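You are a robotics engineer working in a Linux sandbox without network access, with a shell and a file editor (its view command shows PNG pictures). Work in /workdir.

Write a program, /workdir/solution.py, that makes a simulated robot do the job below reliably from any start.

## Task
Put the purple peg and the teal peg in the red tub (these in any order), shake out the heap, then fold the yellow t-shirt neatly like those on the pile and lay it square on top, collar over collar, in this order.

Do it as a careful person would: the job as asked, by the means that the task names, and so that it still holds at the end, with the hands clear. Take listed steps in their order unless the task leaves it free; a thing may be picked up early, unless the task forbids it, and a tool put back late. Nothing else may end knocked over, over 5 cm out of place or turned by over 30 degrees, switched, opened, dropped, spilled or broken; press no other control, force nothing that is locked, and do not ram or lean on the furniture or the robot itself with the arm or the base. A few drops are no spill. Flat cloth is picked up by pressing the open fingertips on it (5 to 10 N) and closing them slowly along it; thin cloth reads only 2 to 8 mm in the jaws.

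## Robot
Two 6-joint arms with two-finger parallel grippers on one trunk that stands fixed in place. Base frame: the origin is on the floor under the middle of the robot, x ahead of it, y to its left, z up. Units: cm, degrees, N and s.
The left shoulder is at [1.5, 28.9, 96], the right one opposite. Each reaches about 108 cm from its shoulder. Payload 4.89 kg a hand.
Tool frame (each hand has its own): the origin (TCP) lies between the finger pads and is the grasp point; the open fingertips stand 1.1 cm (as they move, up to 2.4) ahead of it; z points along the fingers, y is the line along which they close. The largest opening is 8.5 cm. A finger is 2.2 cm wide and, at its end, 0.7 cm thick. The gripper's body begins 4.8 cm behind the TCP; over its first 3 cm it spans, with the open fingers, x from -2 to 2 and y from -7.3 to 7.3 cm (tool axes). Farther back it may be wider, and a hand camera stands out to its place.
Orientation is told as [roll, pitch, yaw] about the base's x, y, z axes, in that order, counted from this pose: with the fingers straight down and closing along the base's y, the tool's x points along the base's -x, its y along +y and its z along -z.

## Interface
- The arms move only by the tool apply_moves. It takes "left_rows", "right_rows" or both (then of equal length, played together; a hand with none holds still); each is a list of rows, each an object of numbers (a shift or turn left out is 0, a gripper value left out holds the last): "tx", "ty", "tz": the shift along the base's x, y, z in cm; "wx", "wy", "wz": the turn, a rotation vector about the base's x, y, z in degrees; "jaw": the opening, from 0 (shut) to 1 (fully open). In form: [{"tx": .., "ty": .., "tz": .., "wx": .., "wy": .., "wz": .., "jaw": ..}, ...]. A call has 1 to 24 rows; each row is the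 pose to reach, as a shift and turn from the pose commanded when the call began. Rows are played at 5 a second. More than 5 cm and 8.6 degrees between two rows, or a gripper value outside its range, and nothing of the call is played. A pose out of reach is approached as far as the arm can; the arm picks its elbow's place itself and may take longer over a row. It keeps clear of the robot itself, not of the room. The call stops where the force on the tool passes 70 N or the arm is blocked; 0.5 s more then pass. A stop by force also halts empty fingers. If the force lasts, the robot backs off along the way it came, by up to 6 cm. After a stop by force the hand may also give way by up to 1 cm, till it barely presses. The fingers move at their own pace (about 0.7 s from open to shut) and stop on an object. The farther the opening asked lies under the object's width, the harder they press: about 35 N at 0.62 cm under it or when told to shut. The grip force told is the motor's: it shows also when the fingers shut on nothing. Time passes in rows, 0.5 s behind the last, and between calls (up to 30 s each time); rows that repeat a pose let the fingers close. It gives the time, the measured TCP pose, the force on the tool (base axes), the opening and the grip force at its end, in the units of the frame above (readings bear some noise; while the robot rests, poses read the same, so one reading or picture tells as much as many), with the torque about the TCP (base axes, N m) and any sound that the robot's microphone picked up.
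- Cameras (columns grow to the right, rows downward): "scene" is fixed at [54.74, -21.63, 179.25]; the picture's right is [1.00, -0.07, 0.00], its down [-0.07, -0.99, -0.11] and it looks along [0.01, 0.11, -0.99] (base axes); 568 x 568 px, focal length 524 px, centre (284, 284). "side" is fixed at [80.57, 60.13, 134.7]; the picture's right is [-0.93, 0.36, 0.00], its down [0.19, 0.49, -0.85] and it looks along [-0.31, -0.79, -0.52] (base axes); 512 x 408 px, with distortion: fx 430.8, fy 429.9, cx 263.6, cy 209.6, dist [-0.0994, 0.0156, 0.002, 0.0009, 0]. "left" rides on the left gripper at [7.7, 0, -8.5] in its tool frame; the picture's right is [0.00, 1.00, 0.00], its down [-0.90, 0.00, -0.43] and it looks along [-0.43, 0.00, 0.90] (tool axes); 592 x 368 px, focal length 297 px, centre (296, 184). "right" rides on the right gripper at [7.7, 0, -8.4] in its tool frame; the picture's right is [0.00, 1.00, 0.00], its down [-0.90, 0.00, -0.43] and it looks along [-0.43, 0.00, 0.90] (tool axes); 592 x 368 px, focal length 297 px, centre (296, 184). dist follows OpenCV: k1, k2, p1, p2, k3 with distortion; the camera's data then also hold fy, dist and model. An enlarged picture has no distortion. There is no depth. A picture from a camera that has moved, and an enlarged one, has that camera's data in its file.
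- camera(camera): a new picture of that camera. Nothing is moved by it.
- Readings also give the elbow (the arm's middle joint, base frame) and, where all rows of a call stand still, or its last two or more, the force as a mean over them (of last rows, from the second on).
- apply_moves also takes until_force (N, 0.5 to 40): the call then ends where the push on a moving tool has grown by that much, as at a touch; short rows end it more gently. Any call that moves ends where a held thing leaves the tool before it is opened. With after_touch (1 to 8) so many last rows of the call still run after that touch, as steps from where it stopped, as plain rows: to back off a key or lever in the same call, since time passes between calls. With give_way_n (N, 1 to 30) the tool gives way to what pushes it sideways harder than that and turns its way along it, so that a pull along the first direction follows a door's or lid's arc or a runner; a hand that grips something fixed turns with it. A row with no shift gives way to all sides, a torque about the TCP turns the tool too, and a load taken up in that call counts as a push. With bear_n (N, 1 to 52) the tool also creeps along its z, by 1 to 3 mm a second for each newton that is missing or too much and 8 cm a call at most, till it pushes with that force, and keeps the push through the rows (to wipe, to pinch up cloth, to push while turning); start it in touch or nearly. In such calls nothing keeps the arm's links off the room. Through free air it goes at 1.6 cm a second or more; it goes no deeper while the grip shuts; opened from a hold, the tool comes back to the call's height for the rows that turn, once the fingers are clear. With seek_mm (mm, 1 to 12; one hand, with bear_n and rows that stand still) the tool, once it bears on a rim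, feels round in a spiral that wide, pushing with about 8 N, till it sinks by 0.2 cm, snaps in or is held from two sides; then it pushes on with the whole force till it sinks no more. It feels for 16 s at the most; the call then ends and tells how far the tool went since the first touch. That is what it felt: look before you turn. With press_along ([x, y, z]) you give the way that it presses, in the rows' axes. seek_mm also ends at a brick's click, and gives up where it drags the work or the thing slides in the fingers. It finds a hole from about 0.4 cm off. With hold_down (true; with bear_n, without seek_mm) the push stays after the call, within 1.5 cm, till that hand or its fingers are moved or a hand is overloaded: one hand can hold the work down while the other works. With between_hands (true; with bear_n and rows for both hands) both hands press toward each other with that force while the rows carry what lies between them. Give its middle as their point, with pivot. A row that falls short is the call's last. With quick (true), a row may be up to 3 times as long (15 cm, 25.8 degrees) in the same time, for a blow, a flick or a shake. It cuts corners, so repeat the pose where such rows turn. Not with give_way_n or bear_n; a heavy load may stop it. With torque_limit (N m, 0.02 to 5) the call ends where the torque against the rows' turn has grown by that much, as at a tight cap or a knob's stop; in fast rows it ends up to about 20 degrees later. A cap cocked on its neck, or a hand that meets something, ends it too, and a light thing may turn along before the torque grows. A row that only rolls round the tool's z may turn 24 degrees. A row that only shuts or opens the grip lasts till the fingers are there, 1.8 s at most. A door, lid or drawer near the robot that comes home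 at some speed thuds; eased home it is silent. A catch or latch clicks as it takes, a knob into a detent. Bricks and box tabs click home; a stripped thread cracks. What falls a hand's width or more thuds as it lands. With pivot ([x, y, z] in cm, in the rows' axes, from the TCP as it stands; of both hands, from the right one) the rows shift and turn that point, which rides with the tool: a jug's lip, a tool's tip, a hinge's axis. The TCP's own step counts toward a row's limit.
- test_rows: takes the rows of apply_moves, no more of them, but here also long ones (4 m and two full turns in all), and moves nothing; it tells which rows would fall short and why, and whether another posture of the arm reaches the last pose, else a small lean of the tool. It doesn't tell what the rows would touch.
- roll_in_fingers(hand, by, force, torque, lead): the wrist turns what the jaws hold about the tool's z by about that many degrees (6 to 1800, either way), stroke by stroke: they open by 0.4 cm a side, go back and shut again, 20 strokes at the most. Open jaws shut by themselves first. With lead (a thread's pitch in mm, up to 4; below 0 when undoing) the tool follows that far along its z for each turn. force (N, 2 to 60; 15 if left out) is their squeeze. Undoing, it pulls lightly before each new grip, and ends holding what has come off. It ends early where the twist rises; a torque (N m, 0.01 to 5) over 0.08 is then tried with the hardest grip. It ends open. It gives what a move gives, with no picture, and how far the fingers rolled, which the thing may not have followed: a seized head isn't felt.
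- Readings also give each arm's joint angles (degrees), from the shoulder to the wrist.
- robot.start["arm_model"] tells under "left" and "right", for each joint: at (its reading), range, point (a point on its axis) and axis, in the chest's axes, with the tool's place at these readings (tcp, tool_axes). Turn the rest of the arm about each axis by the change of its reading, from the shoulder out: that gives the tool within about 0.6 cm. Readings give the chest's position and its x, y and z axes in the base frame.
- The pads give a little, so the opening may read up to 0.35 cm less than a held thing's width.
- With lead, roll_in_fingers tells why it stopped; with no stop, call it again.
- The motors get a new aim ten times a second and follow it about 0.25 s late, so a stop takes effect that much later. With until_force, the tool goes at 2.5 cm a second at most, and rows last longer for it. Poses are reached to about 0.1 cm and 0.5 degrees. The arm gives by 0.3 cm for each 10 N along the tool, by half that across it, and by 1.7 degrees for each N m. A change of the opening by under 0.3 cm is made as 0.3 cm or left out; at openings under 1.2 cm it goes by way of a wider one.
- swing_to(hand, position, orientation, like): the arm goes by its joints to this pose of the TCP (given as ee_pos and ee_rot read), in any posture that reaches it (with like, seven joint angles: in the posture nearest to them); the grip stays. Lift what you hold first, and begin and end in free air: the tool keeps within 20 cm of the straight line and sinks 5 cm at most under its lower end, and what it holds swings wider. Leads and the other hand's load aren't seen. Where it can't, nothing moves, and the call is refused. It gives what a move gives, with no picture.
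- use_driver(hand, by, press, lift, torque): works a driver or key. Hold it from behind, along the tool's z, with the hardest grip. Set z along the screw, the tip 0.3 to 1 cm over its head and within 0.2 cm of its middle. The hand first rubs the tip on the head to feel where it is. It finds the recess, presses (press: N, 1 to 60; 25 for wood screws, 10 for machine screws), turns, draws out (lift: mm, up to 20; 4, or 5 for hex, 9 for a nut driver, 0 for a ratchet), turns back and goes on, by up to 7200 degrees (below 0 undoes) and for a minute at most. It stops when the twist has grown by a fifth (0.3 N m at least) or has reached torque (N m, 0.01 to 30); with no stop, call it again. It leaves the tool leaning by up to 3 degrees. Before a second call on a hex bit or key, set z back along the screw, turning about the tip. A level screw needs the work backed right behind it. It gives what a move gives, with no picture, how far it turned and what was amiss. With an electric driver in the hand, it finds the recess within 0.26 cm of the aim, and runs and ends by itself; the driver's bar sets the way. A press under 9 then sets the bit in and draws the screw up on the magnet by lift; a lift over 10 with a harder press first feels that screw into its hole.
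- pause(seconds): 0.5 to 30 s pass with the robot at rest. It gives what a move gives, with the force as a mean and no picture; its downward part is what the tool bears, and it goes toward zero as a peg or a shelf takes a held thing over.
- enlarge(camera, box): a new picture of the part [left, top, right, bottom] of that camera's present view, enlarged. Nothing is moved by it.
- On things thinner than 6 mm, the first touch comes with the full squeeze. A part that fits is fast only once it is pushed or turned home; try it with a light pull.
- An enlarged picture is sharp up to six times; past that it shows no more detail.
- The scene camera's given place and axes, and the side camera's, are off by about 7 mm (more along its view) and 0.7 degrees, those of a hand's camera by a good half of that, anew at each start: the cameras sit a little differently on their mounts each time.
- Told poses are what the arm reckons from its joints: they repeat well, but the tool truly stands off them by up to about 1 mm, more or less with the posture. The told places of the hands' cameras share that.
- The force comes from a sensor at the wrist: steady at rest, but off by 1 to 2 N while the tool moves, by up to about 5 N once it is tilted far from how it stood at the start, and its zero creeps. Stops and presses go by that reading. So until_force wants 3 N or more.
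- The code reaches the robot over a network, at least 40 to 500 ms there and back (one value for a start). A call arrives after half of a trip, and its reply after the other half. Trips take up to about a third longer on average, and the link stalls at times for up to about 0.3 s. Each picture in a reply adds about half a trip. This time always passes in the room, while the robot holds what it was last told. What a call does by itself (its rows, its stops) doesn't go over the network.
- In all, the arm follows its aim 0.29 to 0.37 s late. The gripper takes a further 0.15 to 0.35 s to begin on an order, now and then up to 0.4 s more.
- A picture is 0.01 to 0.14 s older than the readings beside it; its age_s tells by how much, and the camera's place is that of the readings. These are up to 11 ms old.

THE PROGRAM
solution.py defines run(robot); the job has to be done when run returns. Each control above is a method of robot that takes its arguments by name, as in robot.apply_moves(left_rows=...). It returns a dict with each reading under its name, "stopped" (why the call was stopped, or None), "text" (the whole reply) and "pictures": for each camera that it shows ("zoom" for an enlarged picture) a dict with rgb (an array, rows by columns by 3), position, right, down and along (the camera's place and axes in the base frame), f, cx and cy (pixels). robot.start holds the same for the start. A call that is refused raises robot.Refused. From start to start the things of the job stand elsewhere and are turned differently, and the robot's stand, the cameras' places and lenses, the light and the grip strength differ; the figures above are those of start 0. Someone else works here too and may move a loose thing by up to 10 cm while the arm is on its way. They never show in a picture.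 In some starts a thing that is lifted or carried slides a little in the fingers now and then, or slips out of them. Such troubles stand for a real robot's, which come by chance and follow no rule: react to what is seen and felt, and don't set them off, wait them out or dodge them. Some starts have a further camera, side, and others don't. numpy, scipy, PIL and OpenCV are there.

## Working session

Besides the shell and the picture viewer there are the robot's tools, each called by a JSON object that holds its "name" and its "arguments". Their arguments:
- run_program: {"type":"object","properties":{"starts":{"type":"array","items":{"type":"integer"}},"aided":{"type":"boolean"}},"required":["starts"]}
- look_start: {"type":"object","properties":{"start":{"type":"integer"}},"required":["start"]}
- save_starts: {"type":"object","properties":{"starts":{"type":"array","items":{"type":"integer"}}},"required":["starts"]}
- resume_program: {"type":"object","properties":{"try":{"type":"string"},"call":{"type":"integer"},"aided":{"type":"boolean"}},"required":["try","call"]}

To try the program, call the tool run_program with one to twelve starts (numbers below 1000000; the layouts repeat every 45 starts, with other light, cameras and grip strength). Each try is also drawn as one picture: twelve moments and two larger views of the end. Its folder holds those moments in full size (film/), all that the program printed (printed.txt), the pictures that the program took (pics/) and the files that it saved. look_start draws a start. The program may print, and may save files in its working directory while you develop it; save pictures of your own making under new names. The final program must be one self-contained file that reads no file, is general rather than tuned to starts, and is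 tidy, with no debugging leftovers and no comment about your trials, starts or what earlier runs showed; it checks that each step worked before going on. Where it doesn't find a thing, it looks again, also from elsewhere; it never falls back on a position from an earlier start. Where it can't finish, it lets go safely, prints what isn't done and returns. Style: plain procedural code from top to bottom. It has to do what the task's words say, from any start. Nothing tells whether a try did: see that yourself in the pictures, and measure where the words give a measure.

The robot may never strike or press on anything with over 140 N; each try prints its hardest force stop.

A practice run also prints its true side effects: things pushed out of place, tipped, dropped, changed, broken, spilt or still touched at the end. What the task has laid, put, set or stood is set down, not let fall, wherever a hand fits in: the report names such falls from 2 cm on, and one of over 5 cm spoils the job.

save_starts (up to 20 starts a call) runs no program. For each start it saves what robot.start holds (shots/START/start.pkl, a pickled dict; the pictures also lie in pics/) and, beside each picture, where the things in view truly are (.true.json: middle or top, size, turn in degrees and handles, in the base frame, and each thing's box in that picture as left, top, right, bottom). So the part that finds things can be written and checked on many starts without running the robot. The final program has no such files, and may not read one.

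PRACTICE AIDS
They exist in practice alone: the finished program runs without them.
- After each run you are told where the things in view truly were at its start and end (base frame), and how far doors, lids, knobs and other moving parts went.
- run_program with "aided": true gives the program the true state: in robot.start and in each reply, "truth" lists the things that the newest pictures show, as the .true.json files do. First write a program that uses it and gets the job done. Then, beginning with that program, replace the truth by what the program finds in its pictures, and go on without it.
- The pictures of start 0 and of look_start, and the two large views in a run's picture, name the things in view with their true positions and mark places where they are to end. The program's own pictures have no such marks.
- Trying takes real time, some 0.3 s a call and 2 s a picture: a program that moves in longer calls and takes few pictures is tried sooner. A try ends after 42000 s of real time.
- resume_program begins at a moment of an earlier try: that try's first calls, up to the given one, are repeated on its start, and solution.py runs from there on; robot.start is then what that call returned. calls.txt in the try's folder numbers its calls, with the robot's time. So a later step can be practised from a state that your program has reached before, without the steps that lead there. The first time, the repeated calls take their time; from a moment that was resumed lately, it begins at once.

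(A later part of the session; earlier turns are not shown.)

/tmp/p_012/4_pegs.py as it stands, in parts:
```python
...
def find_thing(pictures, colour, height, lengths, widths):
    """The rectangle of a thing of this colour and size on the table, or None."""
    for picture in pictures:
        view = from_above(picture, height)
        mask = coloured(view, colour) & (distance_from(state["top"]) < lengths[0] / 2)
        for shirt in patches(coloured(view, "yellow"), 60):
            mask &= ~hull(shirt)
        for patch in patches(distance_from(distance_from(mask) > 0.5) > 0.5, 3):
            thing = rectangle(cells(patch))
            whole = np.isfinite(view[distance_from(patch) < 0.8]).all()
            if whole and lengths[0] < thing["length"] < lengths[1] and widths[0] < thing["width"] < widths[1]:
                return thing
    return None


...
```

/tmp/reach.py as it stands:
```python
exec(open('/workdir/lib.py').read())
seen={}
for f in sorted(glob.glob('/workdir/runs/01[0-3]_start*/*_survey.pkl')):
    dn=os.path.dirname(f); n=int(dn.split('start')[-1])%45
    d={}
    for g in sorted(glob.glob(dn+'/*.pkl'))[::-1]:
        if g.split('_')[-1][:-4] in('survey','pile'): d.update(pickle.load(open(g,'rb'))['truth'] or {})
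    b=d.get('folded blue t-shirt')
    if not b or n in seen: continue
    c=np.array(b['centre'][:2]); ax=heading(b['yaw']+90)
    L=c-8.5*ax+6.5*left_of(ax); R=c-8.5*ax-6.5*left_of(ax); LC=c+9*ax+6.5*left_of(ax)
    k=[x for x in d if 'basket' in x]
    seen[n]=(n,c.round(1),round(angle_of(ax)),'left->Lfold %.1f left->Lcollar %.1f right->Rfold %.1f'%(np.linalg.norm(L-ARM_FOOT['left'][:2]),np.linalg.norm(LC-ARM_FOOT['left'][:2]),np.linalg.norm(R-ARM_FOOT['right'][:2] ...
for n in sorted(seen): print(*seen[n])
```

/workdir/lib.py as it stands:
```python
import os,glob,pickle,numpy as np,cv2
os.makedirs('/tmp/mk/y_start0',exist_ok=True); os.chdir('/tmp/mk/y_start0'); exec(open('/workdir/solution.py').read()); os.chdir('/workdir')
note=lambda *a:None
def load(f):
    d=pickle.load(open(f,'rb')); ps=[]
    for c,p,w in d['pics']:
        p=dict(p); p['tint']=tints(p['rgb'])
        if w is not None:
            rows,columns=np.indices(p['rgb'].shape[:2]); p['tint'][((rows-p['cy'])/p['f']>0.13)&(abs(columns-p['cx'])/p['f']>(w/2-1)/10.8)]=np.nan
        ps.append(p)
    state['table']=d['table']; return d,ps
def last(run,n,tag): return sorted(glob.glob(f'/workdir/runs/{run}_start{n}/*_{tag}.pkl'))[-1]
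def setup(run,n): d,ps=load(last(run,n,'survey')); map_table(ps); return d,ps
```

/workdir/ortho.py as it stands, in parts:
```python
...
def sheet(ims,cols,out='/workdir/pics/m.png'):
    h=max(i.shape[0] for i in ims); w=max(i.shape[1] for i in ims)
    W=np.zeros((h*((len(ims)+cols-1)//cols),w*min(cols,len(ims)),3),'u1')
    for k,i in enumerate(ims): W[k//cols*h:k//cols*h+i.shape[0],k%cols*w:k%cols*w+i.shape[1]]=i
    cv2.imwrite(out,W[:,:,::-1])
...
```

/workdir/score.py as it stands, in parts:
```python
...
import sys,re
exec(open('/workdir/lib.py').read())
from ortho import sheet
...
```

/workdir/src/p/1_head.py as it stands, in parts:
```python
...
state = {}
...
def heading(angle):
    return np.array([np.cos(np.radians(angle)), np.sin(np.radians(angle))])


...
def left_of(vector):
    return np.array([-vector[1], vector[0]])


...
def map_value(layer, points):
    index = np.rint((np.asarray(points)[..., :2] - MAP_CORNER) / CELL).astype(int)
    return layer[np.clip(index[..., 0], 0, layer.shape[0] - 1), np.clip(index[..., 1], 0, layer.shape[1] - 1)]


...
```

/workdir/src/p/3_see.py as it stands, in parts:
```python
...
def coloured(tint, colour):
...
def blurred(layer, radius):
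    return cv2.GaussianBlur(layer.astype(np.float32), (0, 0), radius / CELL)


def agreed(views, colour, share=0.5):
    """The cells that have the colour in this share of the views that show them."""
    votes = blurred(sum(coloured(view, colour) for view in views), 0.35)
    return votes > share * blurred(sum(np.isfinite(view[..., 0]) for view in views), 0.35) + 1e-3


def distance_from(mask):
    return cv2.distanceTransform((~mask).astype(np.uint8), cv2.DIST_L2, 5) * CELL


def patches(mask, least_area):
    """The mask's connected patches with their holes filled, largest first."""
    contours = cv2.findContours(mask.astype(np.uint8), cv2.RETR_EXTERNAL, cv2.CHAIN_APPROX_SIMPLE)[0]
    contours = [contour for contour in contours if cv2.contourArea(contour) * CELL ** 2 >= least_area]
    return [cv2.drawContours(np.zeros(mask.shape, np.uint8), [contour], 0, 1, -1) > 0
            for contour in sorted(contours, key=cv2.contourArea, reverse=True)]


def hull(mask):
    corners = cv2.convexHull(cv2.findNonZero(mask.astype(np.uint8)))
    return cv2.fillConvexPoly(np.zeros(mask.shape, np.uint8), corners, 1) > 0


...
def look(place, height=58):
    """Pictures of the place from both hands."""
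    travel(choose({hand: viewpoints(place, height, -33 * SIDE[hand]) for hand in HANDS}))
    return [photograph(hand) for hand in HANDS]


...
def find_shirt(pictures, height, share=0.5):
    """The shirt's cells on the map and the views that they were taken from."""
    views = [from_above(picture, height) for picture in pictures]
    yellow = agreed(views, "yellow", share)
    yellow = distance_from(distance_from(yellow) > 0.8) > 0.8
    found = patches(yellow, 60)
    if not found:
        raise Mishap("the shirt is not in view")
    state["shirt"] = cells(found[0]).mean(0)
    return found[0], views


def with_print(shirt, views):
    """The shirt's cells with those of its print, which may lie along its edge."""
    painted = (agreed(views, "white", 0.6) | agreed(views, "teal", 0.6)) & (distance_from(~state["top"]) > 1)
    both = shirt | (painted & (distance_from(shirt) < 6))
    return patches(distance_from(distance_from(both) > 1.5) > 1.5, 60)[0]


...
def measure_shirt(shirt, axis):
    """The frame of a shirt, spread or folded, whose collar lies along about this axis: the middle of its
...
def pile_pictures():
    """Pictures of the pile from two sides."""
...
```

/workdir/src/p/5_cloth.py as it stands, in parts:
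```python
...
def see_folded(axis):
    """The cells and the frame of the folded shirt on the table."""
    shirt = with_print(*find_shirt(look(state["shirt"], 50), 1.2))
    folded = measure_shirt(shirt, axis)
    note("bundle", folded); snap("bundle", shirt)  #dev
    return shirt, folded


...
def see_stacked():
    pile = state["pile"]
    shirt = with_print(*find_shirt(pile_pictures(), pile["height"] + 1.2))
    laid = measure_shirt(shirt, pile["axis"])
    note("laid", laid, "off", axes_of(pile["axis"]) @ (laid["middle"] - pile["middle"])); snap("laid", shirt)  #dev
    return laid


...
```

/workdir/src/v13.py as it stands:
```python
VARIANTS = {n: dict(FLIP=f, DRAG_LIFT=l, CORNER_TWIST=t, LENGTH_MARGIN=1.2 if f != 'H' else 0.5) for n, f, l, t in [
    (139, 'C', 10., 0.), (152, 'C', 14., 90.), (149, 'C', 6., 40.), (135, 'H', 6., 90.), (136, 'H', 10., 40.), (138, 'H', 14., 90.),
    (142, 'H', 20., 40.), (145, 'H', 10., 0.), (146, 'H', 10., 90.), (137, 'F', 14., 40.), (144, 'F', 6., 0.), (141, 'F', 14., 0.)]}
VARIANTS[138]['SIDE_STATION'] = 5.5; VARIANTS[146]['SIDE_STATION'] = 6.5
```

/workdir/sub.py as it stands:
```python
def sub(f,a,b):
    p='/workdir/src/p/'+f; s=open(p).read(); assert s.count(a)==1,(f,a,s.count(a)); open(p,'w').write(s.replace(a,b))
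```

View /workdir/start0/pics/000_scene.png

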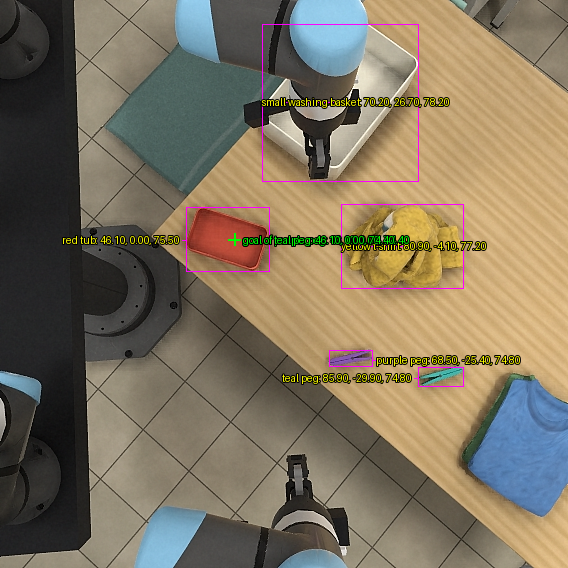

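```bash
cd /workdir; sed -i "s/\[ (np.round(d\[x\]\['centre'\]\[:2\]),round(d\[x\]\['yaw'\])) for x in k\], 'tub', np.round(d\['red tub'\]\['centre'\]\[:2\]) if 'red tub' in d else ''/''/" /tmp/reach.py; python3 /tmp/reach.py; grep -h -A0 "site\|flip \|drag \|path miss\|nearer\|strip\|bundle {" runs/012_start{92,104}/log.txt runs/013_start{141,144}/log.txt | cut -c1-260
```

```text
0 [101.1 -43.8] 53 left->Lfold 122.7 left->Lcollar 121.1 right->Rfold 96.0 shirt [81. -4.] 
1 [100.  -44.5] 44 left->Lfold 121.0 left->Lcollar 122.1 right->Rfold 93.3 shirt [78. -2.] 
2 [106.  -40.9] 57 left->Lfold 124.8 left->Lcollar 122.7 right->Rfold 101.3 shirt [82.  1.] 
3 [108.3 -49.7] 36 left->Lfold 129.4 left->Lcollar 133.3 right->Rfold 100.9 shirt [84. -8.] 
4 [ 99.  -55.6] 33 left->Lfold 127.1 left->Lcollar 130.5 right->Rfold 92.5 shirt [ 75. -13.] 
6 [101.4 -43.1] 44 left->Lfold 121.0 left->Lcollar 122.4 right->Rfold 94.5 shirt [81. -4.] 
7 [ 95.4 -41.7] 44 left->Lfold 115.8 left->Lcollar 116.8 right->Rfold 88.4 shirt [74. -4.] 
9 [ 99.5 -42.5] 38 left->Lfold 118.4 left->Lcollar 121.6 right->Rfold 91.5 shirt [75. -6.] 
10 [110.  -31.4] 57 left->Lfold 121.4 left->Lcollar 120.8 right->Rfold 104.8 shirt [85.  5.] 
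11 [109.9 -31.9] 36 left->Lfold 118.8 left->Lcollar 124.7 right->Rfold 100.8 shirt [85.  5.] 
14 [102.7 -44.1] 23 left->Lfold 120.1 left->Lcollar 127.9 right->Rfold 92.1 shirt [77. -0.] 
16 [ 99.  -51.8] 52 left->Lfold 127.0 left->Lcollar 124.8 right->Rfold 95.1 shirt [77. -8.] 
17 [ 97.6 -45.6] 57 left->Lfold 122.3 left->Lcollar 118.9 right->Rfold 93.5 shirt [75. -6.] 
site 0.5033 [ 73. -23.] 90
--
site 0.7817 [62. -5.] 0
--
strip {origin:[60.8 -3.6] axis:<-2.3> width:18.02 length:42.81 middle:[82.2 -4.5] sides:[9.243 10.03] area:771.9}
--
nearer 5.667
--
bundle {origin:[78.6 -5.1] axis:<-2.4> width:19.24 length:20.69 middle:[89.  -5.6] sides:[9.802 9.817] area:392.5}
TRUTH bundle {centre:[87.9 -5.4 75.5] top_z:78.7 own_corners:[[96.5 -7.4 75.2] [96.8 -2 75.7] [91 -7.1 74.5] [91.3 -5.3 76.1]] lies_open:0.29 neck:[100 -4.3 74.3]}
site 0.3902 [ 82. -12.] 125
--
flip -52.63 {left:[  72.    14.8   98.7 -145.    -3.6    7.3    0. ] right:[60.2  6.6 98.7 35.  -3.6  7.3  0. ]} {left:[  86.2   -5.4   75.6 -145.     6.4    2.3    0. ] right:[ 74.4 -13.7  75.6  35.   -8.6  12.3   0. ]}
--
bundle {origin:[ 83.2 -12. ] axis:<128.4> width:20.05 length:22.65 middle:[76.1 -3.1] sides:[10.53 10.41] area:429.8}
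TRUTH bundle {centre:[76.9 -4.5 75.6] top_z:78.1 own_corners:[[68.6 -2.8 74.8] [76.3 5.2 74.1] [73.4 -1.4 76.4] [73.4 -1.1 74.9]] lies_open:0.3 neck:[71.2 7.1 74.2]}
--
drag [-7.3 -7.4] [107.6 -51.8] 16.56
path miss 0.5672 slant 26.43 17.11 reach 102
--
site 0.1877 [ 72. -21.] 90
--
site 0.2261 [57. -5.] 0
--
strip {origin:[57.  -3.6] axis:<-3.7> width:17.9 length:42.76 middle:[78.3 -5. ] sides:[9.119 9.127] area:757.9}
--
nearer 0.8302
--
bundle {origin:[79.  -4.9] axis:<-2.6> width:18.43 length:21.6 middle:[89.8 -5.4] sides:[9.388 9.32] area:382.5}
TRUTH bundle {centre:[88.9 -6.2 75.4] top_z:79.2 own_corners:[[99 -9.7 74.4] [102.1 0.7 75] [87.5 -5.4 75.4] [88.6 -10.5 75.9]] lies_open:0.27 neck:[99.1 -7 74.2]}
site 0.1137 [82. -9.] 125
--
flip -52.4 {left:[  72.9   15.9   99.6 -145.    -3.6    2.3    0. ] right:[61.8  8.1 99.6 35.  -3.6  7.3  0. ]} {left:[  85.8   -2.6   75.6 -145.     6.4    7.3    0. ] right:[ 74.7 -10.4  75.6  35.   -8.6  12.3   0. ]}
--
bundle {origin:[81.9 -9.7] axis:<118.4> width:20.42 length:21.81 middle:[76.7 -0.2] sides:[11.52 11.34] area:418.4}
TRUTH bundle {centre:[76.9 -1.8 75.4] top_z:78.1 own_corners:[[67.6 3.3 74.2] [82.7 11.1 74.2] [77.5 -1.9 76.2] [72.4 -3.4 74.9]] lies_open:0.29 neck:[71.7 8 74.2]}
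--
drag [-6.6 -7.6] [ 99.6 -53.7] 16.43
path miss 0.9548 slant 33.84 32.19 reach 105.2
--
site 1.033 [ 76. -21.] 90
--
site 0.4099 [63. -4.] 0
--
strip {origin:[62.6 -5.9] axis:<-0.6> width:17.1 length:41.98 middle:[83.5 -6.2] sides:[8.824 8.7] area:714.3}
--
nearer 2.799
--
bundle {origin:[80.8 -6.3] axis:<0.6> width:17.35 length:21.69 middle:[91.6 -6.2] sides:[8.82 8.94] area:374.5}
TRUTH bundle {centre:[90.7 -6.2 75.4] top_z:78.9 own_corners:[[99.1 -10.2 76] [99.9 -4.1 76] [92.9 -6.4 75.7] [91 -7.3 76.8]] lies_open:0.28 neck:[102.7 -4.6 74.2]}
site 0.08724 [ 82. -10.] 125
--
flip -55.62 {left:[  72.5   14.7   99.7 -145.    -3.6    2.3    0. ] right:[62.   7.4 99.7 35.  -3.6  7.3  0. ]} {left:[  85.5   -3.9   75.6 -145.     6.4    7.3    0. ] right:[ 75.  -11.2  75.6  35.   -8.6  12.3   0. ]}
--
bundle {origin:[ 82.7 -10.9] axis:<122.1> width:18.29 length:24.08 middle:[76.3 -0.7] sides:[10.58 9.483] area:418.4}
TRUTH bundle {centre:[77 -1.9 75.5] top_z:78.2 own_corners:[[68.7 -2.1 74.4] [77.1 5.7 74.2] [74.5 0.8 75.5] [75.5 -2.4 75.3]] lies_open:0.29 neck:[71.2 9.8 74.2]}
--
drag [-7.4 -6.8] [100.7 -54. ] 16.43
path miss 0.68 slant 27.99 14.6 reach 99.93
--
site 0.1498 [ 72. -22.] 90
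--
site 0.3016 [ 58. -11.] 0
--
strip {origin:[ 58.2 -11.4] axis:<0.1> width:17.57 length:41.25 middle:[ 78.9 -11.4] sides:[9.671 9.324] area:732.7}
--
nearer 0.9722
--
bundle {origin:[ 78.2 -11.7] axis:<0.6> width:18.98 length:20.73 middle:[ 88.6 -11.6] sides:[9.908 9.683] area:380.8}
TRUTH bundle {centre:[87.2 -11.6 75.5] top_z:79 own_corners:[[96 -14 75.5] [94.7 -7.2 76.8] [89.8 -14.2 75.2] [88.3 -10.3 75.1]] lies_open:0.28 neck:[99.5 -12.3 74.2]}
site 0.009099 [81. -9.] 125
--
flip -55.6 {left:[  72.8   15.4   98.7 -145.    -3.6    7.3    0. ] right:[60.8  7.1 98.7 35.  -3.6  7.3  0. ]} {left:[  85.3   -2.4   75.6 -145.     1.4    2.3    0. ] right:[ 73.3 -10.7  75.6  35.   -8.6  12.3   0. ]}
--
bundle {origin:[82.1 -8.3] axis:<133.0> width:20.93 length:20.96 middle:[74.9 -0.6] sides:[11.34 11.37] area:411.6}
TRUTH bundle {centre:[76.6 -2.4 75.6] top_z:78.3 own_corners:[[63.9 -3.1 75] [78.5 7.1 74.7] [72.5 0.7 75] [75.6 0 74.9]] lies_open:0.3 neck:[69.9 8.6 74.2]}
--
drag [-10.   -8.2] [ 95.7 -56. ] 17.91
path miss 0.9692 slant 30.96 29.49 reach 99.54
```

```bash
cd /workdir; for d in runs/00*_start* ; do [ -f $d/log.txt ] && echo $d $(grep -o 'clk [0-9.]* real [0-9]*' $d/log.txt | tail -1); done | awk '{print $0, $5/$3}' | head -60; grep -n "TRUTH\|drag \|site" runs/012_start104/log.txt | cut -c1-60 | head -0; awk '/^  \./{for(i=1;i<=NF;i++) if($i=="clk"){c=$(i+1); r=$(i+3)}} /^(TRUTH|pile felt|laid)/{print $1,$2,c,r}' runs/012_start104/log.txt
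```

```text
runs/005_start0 clk 46.4 real 535 11.5302
runs/005_start10 clk 34.5 real 192 5.56522
runs/005_start14 clk 92.7 real 1511 16.2999
runs/005_start17 clk 66.3 real 1196 18.0392
runs/005_start3 clk 50.4 real 277 5.49603
runs/005_start4 clk 65.3 real 1050 16.0796
runs/005_start7 clk 67.2 real 995 14.8065
runs/005_start9 clk 83.6 real 1299 15.5383
runs/006_start0 clk 2.7 real 6 2.22222
runs/006_start1 clk 1.6 real 7 4.375
runs/007_start0 clk 1.9 real 7 3.68421
runs/007_start1 clk 1.6 real 5 3.125
runs/008_start0 clk 154.4 real 2938 19.0285
runs/008_start1 clk 237.8 real 4683 19.693
runs/008_start10 clk 133.2 real 2313 17.3649
runs/008_start14 clk 215.8 real 4159 19.2725
runs/008_start16 clk 167.4 real 3400 20.3106
runs/008_start17 clk 170.4 real 3393 19.912
runs/008_start19 clk 190.1 real 3589 18.8795
runs/008_start3 clk 198.2 real 4009 20.227
runs/008_start4 clk 182.6 real 3662 20.0548
runs/008_start7 clk 228.6 real 5077 22.2091
runs/008_start8 clk 283.8 real 5436 19.1543
runs/008_start9 clk 294.4 real 5599 19.0183
TRUTH survey 11.2 39
pile felt 81.1 329
TRUTH heap 87.1 354
TRUTH lay1 116.3 1618
TRUTH lay2 151.3 2782
TRUTH side 173.7 3427
TRUTH side 195.9 3968
TRUTH bundle 218.8 4661
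TRUTH flipF 231.2 5071
TRUTH bundle 251.5 5459
TRUTH dragH 276.3 6022
TRUTH dragH 279 6138
TRUTH dragH 281.7 6236
laid {origin:[ 292.5 6355
TRUTH laid 292.5 6355
laid {origin:[ 310.3 6512
TRUTH laid 310.3 6512
```

```bash
cd /workdir; grep -n -A32 "^def scoop_pose" runs/008_start7/solution.py | head -90; cat /tmp/dr.py; cat /tmp/dr2.py; cat mock.py | head -80
```

```text
967:def scoop_pose(edge, axis, yaw, ahead, opening, lean, floor=0.0):
968-    """The pose whose lower fingertip touches the floor this far past an edge."""
969-    across, down = np.sin(np.radians(lean)), np.cos(np.radians(lean))
970-    short, half = finger_shortening(opening), opening / 2 + 0.7
971-    return pose(edge + (ahead + short * across + half * down) * axis, floor + half * across - short * down,
972-                yaw, lean * axis, opening)
973-
974-
975-def lift_folded(edge, axis):
976-    """Slides a finger under the last fold, grips it and lifts the shirt until it hangs."""
977-    yaw = angle_of(axis) + 90
978-    before = scoop_pose(edge, axis, yaw, -2.0, SCOOP_OPENING, SCOOP_LEAN, 0.05)
979-    travel({"left": parked("left"), "right": shifted(before, up=2.5)})
980-    move({"right": before}, pace=0.9)
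981-    if SCOOP_PUSH > -2:
982-        move({"right": shifted(before, (SCOOP_PUSH + 2) * axis)}, pace=1.0)
983-    openings = np.linspace(SCOOP_OPENING, 1.5, 7)
984-    closing = np.array([scoop_pose(edge, axis, yaw, SCOOP_PUSH + (SCOOP_OPENING - each) * SCOOP_DRIFT, each, SCOOP_LEAN, 0.05)
985-                        for each in openings])
986-    closing[:, 6] = np.append(openings[1:], 0)
987-    play({"right": closing})
988-    move({"right": shifted(state["right"], opening=0.0)})
989-    check_grip(["right"])
990-    hand_shots("scoop", ["right"])  #dev
991-    tips = state["right"][:2]
992-    move(*with_leans([{"right": pose(tips + ahead * axis, height, yaw, lean * axis)}
993-                      for ahead, height, lean in ((1, 8, SCOOP_LEAN), (5, 18, SCOOP_LEAN / 2), (8, state["pile"]["height"] + 26, 0))]),
994-         pace=3.0)
995-    check_grip(["right"])
996-    hand_shots("lifted", ["right"]); fixed_shots("lifted")  #dev
997-
998-
999-def over_pile(ahead, height, yaw):
import sys,glob,re,pickle,numpy as np
np.set_printoptions(precision=1,suppress=True,linewidth=200)
for run in sys.argv[1:]:
  for d in sorted(glob.glob(f'/workdir/runs/{run}_start*')):
    L=open(d+'/log.txt').read().split('\n')
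    b=[l for l in L if l.startswith('bundle')]
    if not any(l.startswith('laid') for l in L) or 'FLIP:H' in L[0]: continue
    fb=[f for f in sorted(glob.glob(d+'/*.pkl')) if f.endswith(('bundle.pkl'))][-1]; fl=[f for f in sorted(glob.glob(d+'/*.pkl')) if f.endswith(('laid.pkl'))][0]
    def hands(l): return [np.array(x.split(),float) for x in re.findall(r'\| \[([^\]]*)\]',l)]
    p=[l for l in L if l.startswith('  . pinch<pinch_edge')][-1]; t=[l for l in L if l.startswith('  . draw_onto')][-1]
    a0=float(re.search(r'axis:<([^>]*)>',b[-1]).group(1)); dl=pickle.load(open(fl,'rb')); a1=np.degrees(np.arctan2(*dl['pile']['axis'][::-1]))
    R=[]
    for hl,f,a in ((p,fb,a0),(t,fl,a1)):
        m=hands(hl)[1][:2]; tr=pickle.load(open(f,'rb'))['truth']['yellow t-shirt']
        P=np.array([q[:2] for q in tr['own_corners']+[tr['neck'],tr['centre']]])-m
        R.append((np.linalg.norm(P,axis=1),(np.degrees(np.arctan2(P[:,1],P[:,0]))-a+180)%360-180))
    print(d.split('/')[-1].ljust(13),re.sub(r'[A-Z_]{5,}:|PAT:True','',L[0][8:]).ljust(18),'r',R[0][0],'dr',R[1][0]-R[0][0],'da',np.round(R[1][1]-R[0][1]), 'neck z',tr['neck'][2])
import sys,glob,re,pickle,numpy as np
np.set_printoptions(precision=1,suppress=True,linewidth=200)
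for run in sys.argv[1:]:
  for d in sorted(glob.glob(f'/workdir/runs/{run}_start*')):
    L=open(d+'/log.txt').read().split('\n')
    if not any(l.startswith('laid') for l in L) or 'FLIP:H' in L[0] or 'FLIP:C' in L[0]: continue
    fs=sorted(glob.glob(d+'/*.pkl'))
    fb=[f for f in fs if f.endswith(('bundle.pkl'))][-1]; fl=[f for f in fs if f.endswith(('laid.pkl'))][0]
    def hands(l): return [np.array(x.split(),float) for x in re.findall(r'\| \[([^\]]*)\]',l)]
    p=[l for l in L if l.startswith('  . pinch<pinch_edge')][-1]; t=[l for l in L if l.startswith('  . draw_onto')][-1]
    print(d.split('/')[-1].ljust(13),re.sub(r'[A-Z_]{5,}:|PAT:True','',L[0][8:]).ljust(18))
    R0=None
    for f in [fb]+[f for f in fs if f.endswith('dragH.pkl')]+[fl]:
        D=pickle.load(open(f,'rb')); tr=(D['truth'] or {}).get('yellow t-shirt')
        if not tr: continue
        m=hands(p)[1][:3] if f==fb else hands(t)[1][:3] if f==fl else D['hands']['right'][:3]
        P=np.array(tr['own_corners']+[tr['neck'],tr['centre']])-m; r=np.linalg.norm(P,axis=1); a=np.degrees(np.arctan2(P[:,1],P[:,0])); a=(a-a[4]+180)%360-180
        if R0 is None: R0,A0=r,a
        print('   ',f.split('_')[-1][:-4].ljust(7),'hand',m,'dr',r-R0,'da(rel neck)',np.round(a-A0))
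import pickle,sys,os,json,numpy as np,cv2,time
from scipy.spatial.transform import Rotation as Rot
src=open('/workdir/solution.py').read()
D=np.diag([-1.,1,-1]); HN=('left','right')
def hd(a): return np.array([np.cos(np.radians(a)),np.sin(np.radians(a))])
def lf(v): return np.array([-v[1],v[0]])
def rect(c,yaw,a,b): e=hd(yaw);f=lf(e); return np.array([c+e*a/2*i+f*b/2*j for i,j in((1,1),(-1,1),(-1,-1),(1,-1))])
def layout(no):
    tr={}
    for c in ('scene','left','right','side'):
        for t in json.load(open(f'/workdir/shots/{no}/pics/000_{c}.true.json'))['things']: tr[t['name']]=t
    return {**pickle.load(open('/workdir/layouts.pkl','rb'))[no],**tr}
class Refused(Exception): pass
class R:
    Refused=Refused
    def __init__(s,no,g):
        s.g=g; s.start=pickle.load(open(f'/workdir/shots/{no}/start.pkl','rb')); tr=layout(no); s.no=no
        s.H=H=np.array(tr['yellow t-shirt']['centre'][:2]); get=lambda k,d:(np.array(tr[k]['centre'][:2]),tr[k]['yaw']) if k in tr else d
        s.o={'tub':get('red tub',0),'purple':get('purple peg',0),'teal':get('teal peg',0),'basket':get('small washing basket',(H+[-8,32],-135)),'pile':get('folded blue t-shirt',(H+[22.5,-38.5],-42))}
        s.p={h:(np.array(s.start[h+'_ee_pos']),Rot.from_euler('xyz',s.start[h+'_ee_rot'],degrees=True).as_matrix()@D) for h in HN}
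        s.w={h:8.5 for h in HN}; s.held={h:None for h in HN}; s.t=0; s.stage=0; s.sg=1 if tr['yellow t-shirt']['neck'][0]>H[0] else -1; s.worst=0
        s.shirt=[(H+s.sg*np.array([[11.5,-5],[10.5,3.5],[4,4],[0,9],[-8,4],[-12,2],[-9,-3],[-3,-7]]),0,0.6,(205,175,70)),(rect(H,0,9,8),0,9,(205,175,70))]
    def rep(s,stopped=None):
        r={'clock':round(s.t,1),'text':'','stopped':stopped,'pictures':{}}
        for h in HN:
            r[h+'_ee_pos']=s.p[h][0].tolist(); r[h+'_ee_rot']=Rot.from_matrix(s.p[h][1]@D).as_euler('xyz',degrees=True).tolist(); r[h+'_width']=s.w[h]; r[h+'_contact_force']=[0,0,0]; r[h+'_finger_force']=0
        return r
    def tip(s,h): return s.p[h][0]+2.4*s.p[h][1][:,2]
    def released(s):
        Y=(205,175,70); a,b=s.tip('left')[:2],s.tip('right')[:2]; m=(a+b)/2; l=(a-b)/np.linalg.norm(a-b); ax=-lf(l); s.stage+=1
        P=lambda pts,o,ax:np.array([o+p*ax+q*lf(ax) for p,q in pts])
        if s.stage==1:
            s.shirt=[(P([(-1,20),(4,19),(23,14.5),(23,-14.5),(4,-19),(-1,-20)],m,ax),0,.6,Y)]
            s.shirt+=[(P([(1,2),(4,2),(4,-2),(1,-2)],m,ax),.6,.6,(225,85,55))] if s.sg>0 else [(P([(1,8),(4,8),(4,-8),(1,-8)],m,ax),.6,.6,(225,220,210))]
        else:
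            if s.stage==2: s.fr=(m-2.7*ax,ax)
            half=lambda f:[(0,9.5),(40,9.5),(41,6),(39,0)] if f else [(0,15.5),(25,15.5),(23,18.5),(31,22.5),(38.5,15.5),(41,6),(39,0)]
            if s.stage<6: s.shirt=[(P(half(s.stage>3)+[(p,-q) for p,q in half(s.stage>4)[::-1]],*s.fr),0,.6,Y)]
            if s.stage==6 and s.g['FLIP']=='C': s.stage=7
            if s.stage==6: s.shirt=[(P([(-17,9),(4,9),(4,-9),(-17,-9)],m,ax),0,2,Y)]
            if s.stage==7: s.shirt=[(P([(-3,9.3),(19,9.3),(19,-9.3),(-3,-9.3)],m,-ax if s.g['FLIP']=='F' else ax),0,2,Y)]
            if s.stage>=8:
                c,y=s.o['pile']; s.shirt=[(P([(-11,9.5),(11,9.5),(11,-9.5),(-11,-9.5)],c,hd(y+90)),4.2,6.3,Y)]
    def apply_moves(s,until_force=None,quick=False,**k):
        n=None; base=dict(s.p); stopped=None; k={h:k[h+'_rows'] for h in HN if h+'_rows' in k}; ns={len(v) for v in k.values()}
        assert len(ns)==1 and 1<=min(ns)<=24,ns
        for i in range(min(ns)):
            rel=False; s.t+=.2
            for h,rows in k.items():
                w=rows[i]; p=base[h][0]+[w['tx'],w['ty'],w['tz']]; Rr=Rot.from_rotvec(np.radians([w['wx'],w['wy'],w['wz']])).as_matrix()@base[h][1]
                q=3 if quick else 1
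                assert np.linalg.norm(p-s.p[h][0])<=5*q and np.degrees(Rot.from_matrix(Rr@s.p[h][1].T).magnitude())<=8.6*q,'step'
                s.p[h]=(p,Rr); t=s.tip(h)
                fl=78.2 if np.linalg.norm(t[:2]-s.o['pile'][0])<9 else 74
                if until_force and t[2]<fl: s.p[h]=(p+[0,0,fl-t[2]],Rr); stopped='touch'
                if s.held[h] in s.o: s.o[s.held[h]]=(t[:2],np.degrees(np.arctan2(-Rr[1,0],-Rr[0,0])))
                if 'jaw' in w:
                    assert 0<=w['jaw']<=1; j=w['jaw']*8.5
                    if j<1.4 and not s.held[h] and t[2]<78:
                        for c in ('purple','teal'):
                            if np.linalg.norm(t[:2]-s.o[c][0])<1.5: s.held[h]=c
                        if j<.1 and not s.held[h] and np.linalg.norm(s.o['tub'][0]-s.o['teal'][0])<6 and t[2]<76: s.held[h]='cloth'
                    if j>2 and s.held[h]: rel|=s.held[h]=='cloth'; s.held[h]=None
                    s.w[h]=j if not s.held[h] else .4 if s.held[h]=='cloth' else 1.64
            if until_force==3 and np.linalg.norm(s.tip('left')-s.tip('right'))>(28 if s.stage==1 else 41): stopped='taut'
            if rel: s.released()
            s.check()
            if stopped: break
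        s.t+=.7
        return s.rep(stopped)
    def check(s):
        g=s.g; st=g['state']
        if 'table' not in st: return
        old=st['reply']; st['reply']=s.rep(); sh=[g['arm_balls'](h,g['measured_pose'](h,st[h][3])[None]) for h in HN]; o=g['overlap'](sh[0][0],sh[1][0])[0]
        if max(o,sh[0][1][0],sh[1][1][0])>0.9: s.bad.append((round(s.t,1),[f for f in (sys._getframe(i).f_code.co_name for i in (3,4,5)) if f not in('play','move')][0],s.stage,round(o,1),round(sh[0][1][0],1),round(sh[1][1][0],1)))
        st['reply']=old
    def camera(s,camera):
        p=dict(s.start['pictures'][camera])
        if camera in HN:
            t,Rr=s.p[camera]; p.update(position=t+Rr@[7.7,0,-8.5],right=Rr@[0,1,0],down=Rr@[-.903,0,-.43],along=Rr@[-.43,0,.903])
```

```bash
cd /workdir; cat > /tmp/mk.py <<'E'
exec(open('/workdir/lib.py').read())
from ortho import sheet
def fv(p,c,ax,z,s=9,hw=15,hl=16):
    v,u=np.indices((2*hl*s,2*hw*s)); W=c+((hl-v/s)[...,None]*ax+(hw-u/s)[...,None]*left_of(ax))
    r=np.dstack([W,np.full(u.shape,z)])-p['position']; d=r@p['along']
    return cv2.remap(p['rgb'],(p['cx']+p['f']*(r@p['right'])/d).astype('f4'),(p['cy']+p['f']*(r@p['down'])/d).astype('f4'),cv2.INTER_CUBIC),W
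ims=[]
for run,ns in (('012',(91,92,93,96,100,101,104,107)),('013',(137,141,144,139))):
  for n in ns:
    setup(run,n); d,ps=load(last(run,n,'bundle')); m=np.unpackbits(d['mask']).reshape(480,600)>0
    f=measure_shirt(m,heading(125 if n!=139 else 180))
    for p in ps:
        im,W=fv(p,f['middle'],f['axis'],75.2); im=im.copy()
        cs=cv2.findContours(map_value(m,W).astype('u1'),cv2.RETR_LIST,cv2.CHAIN_APPROX_NONE)[0]; cv2.drawContours(im,cs,-1,(255,0,255),1)
        cv2.putText(im,'%s %.1fx%.1f'%(n,f['width'],f['length']),(3,12),0,.42,(0,0,0)); ims.append(im)
sheet(ims,6)
E
python3 /tmp/mk.py
```

```text
(no output)
```

View /workdir/pics/m.png

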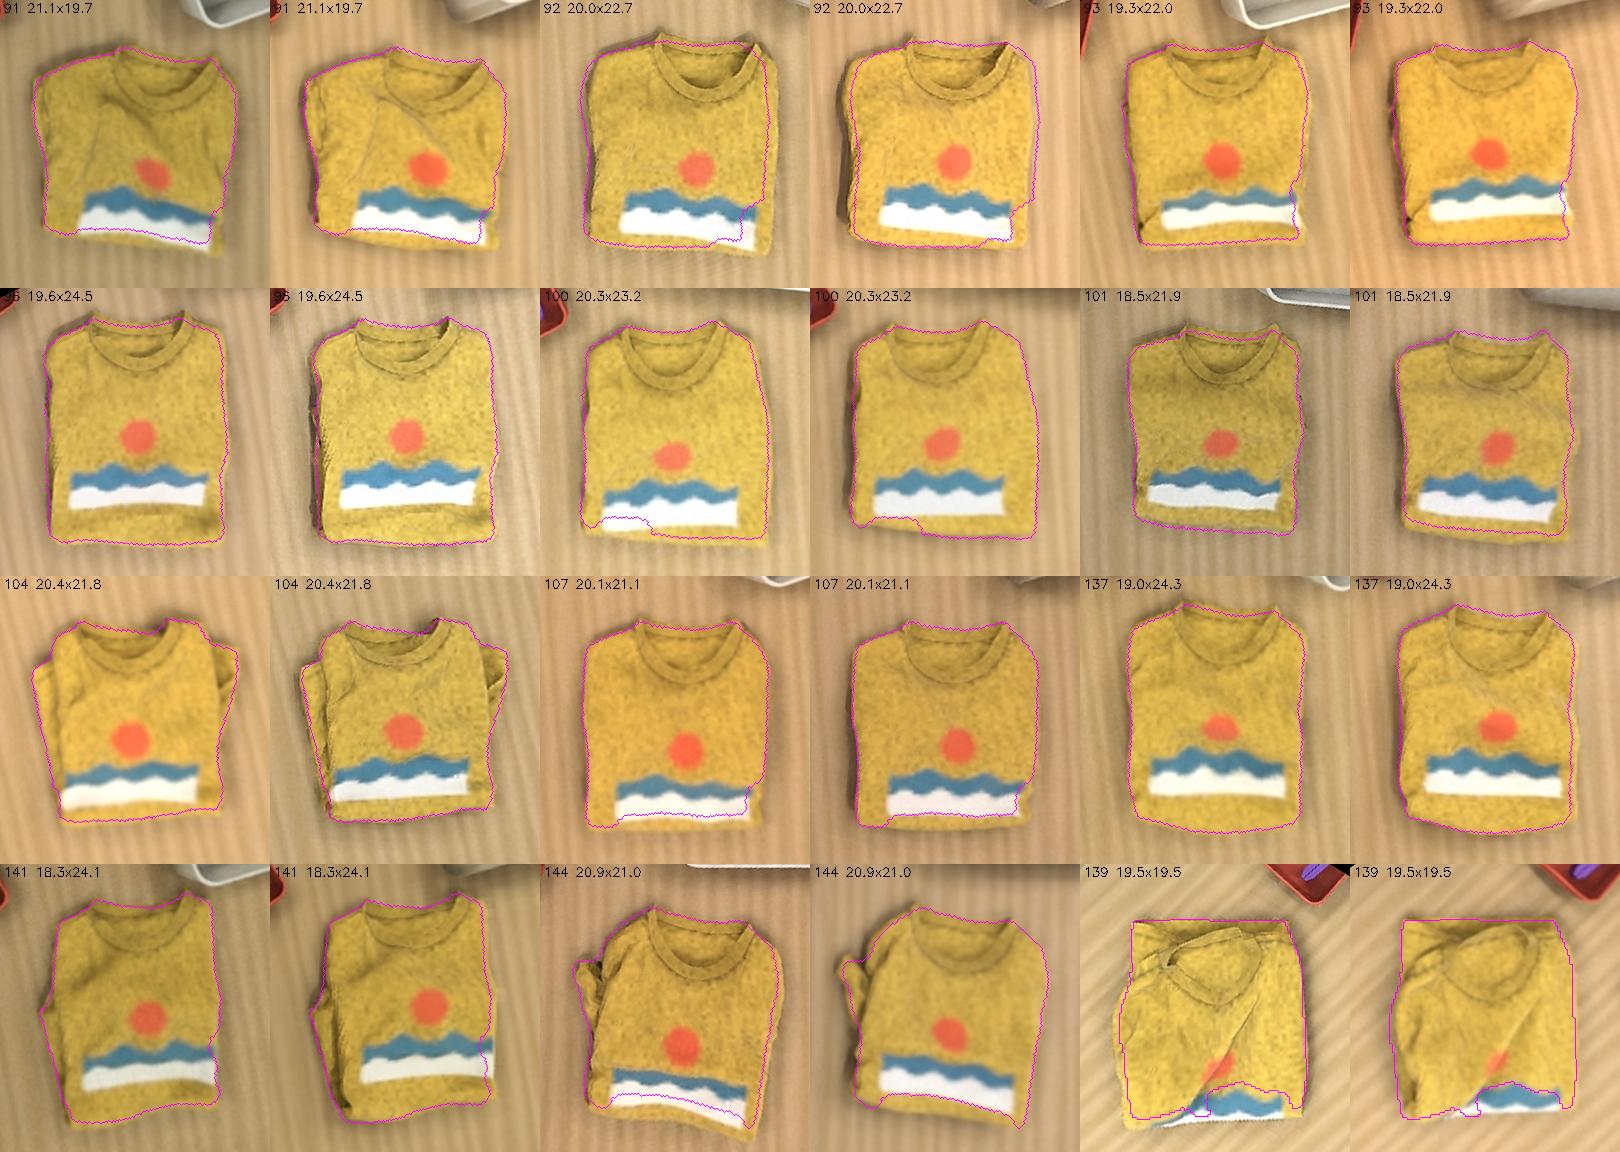

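```bash
cd /workdir; cp -r src/p /tmp/p_013; cat > /tmp/e.py <<'E'
import sys; sys.path.insert(0,'/workdir')
from sub import sub
sub('3_see.py','''def with_print(shirt, views):
    """The shirt's cells with those of its print, which may lie along its edge."""
    painted = (agreed(views, "white", 0.6) | agreed(views, "teal", 0.6)) & (distance_from(~state["top"]) > 1)
    both = shirt | (painted & (distance_from(shirt) < 6))
    return patches(distance_from(distance_from(both) > 1.5) > 1.5, 60)[0]
''','''def find_folded(pictures, height):
    """The folded shirt's cells, with those of its print, which may lie along its edge."""
    shirt, views = find_shirt(pictures, height)
    near = (distance_from(hull(shirt)) < 5) & (state["elbow room"] > 0)
    votes = 0
    for view in views:
        cloth = near & (blurred(coloured(view, "yellow") | (coloured(view, "white") & (view[..., 2] > -0.1)), 0.2) > 0.5)
        votes += sum(patches(closed(cloth, 1.8), 60)[:1])
    return patches(blurred(votes + 0.1 * shirt, 0.5) > len(views) / 2, 60)[0]
''')
sub('3_see.py','''def patches(mask, least_area):''','''def closed(mask, radius):
    """The mask with its gaps of this radius filled."""
    return distance_from(distance_from(mask) > radius) > radius


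def patches(mask, least_area):''')
sub('3_see.py','''    yellow = agreed(views, "yellow", share)
    yellow = distance_from(distance_from(yellow) > 0.8) > 0.8
    found = patches(yellow, 60)''','''    found = patches(closed(agreed(views, "yellow", share), 0.8), 60)''')
sub('4_pegs.py','patches(distance_from(distance_from(mask) > 0.5) > 0.5, 3)','patches(closed(mask, 0.5), 3)')
sub('5_cloth.py','with_print(*find_shirt(look(state["shirt"], 50), 1.2))','find_folded(look(state["shirt"], 50), 1.2)')
sub('5_cloth.py','with_print(*find_shirt(pile_pictures(), pile["height"] + 1.2))','find_folded(pile_pictures(), pile["height"] + 1.2)')
E
python3 /tmp/e.py; ./build.sh dev src/v13.py; sed -i 's/m=np.unpackbits(d\[.mask.\]).reshape(480,600)>0/m=find_folded(ps,1.2)/' /tmp/mk.py; python3 /tmp/mk.py
```

```text
1348 solution.py
```

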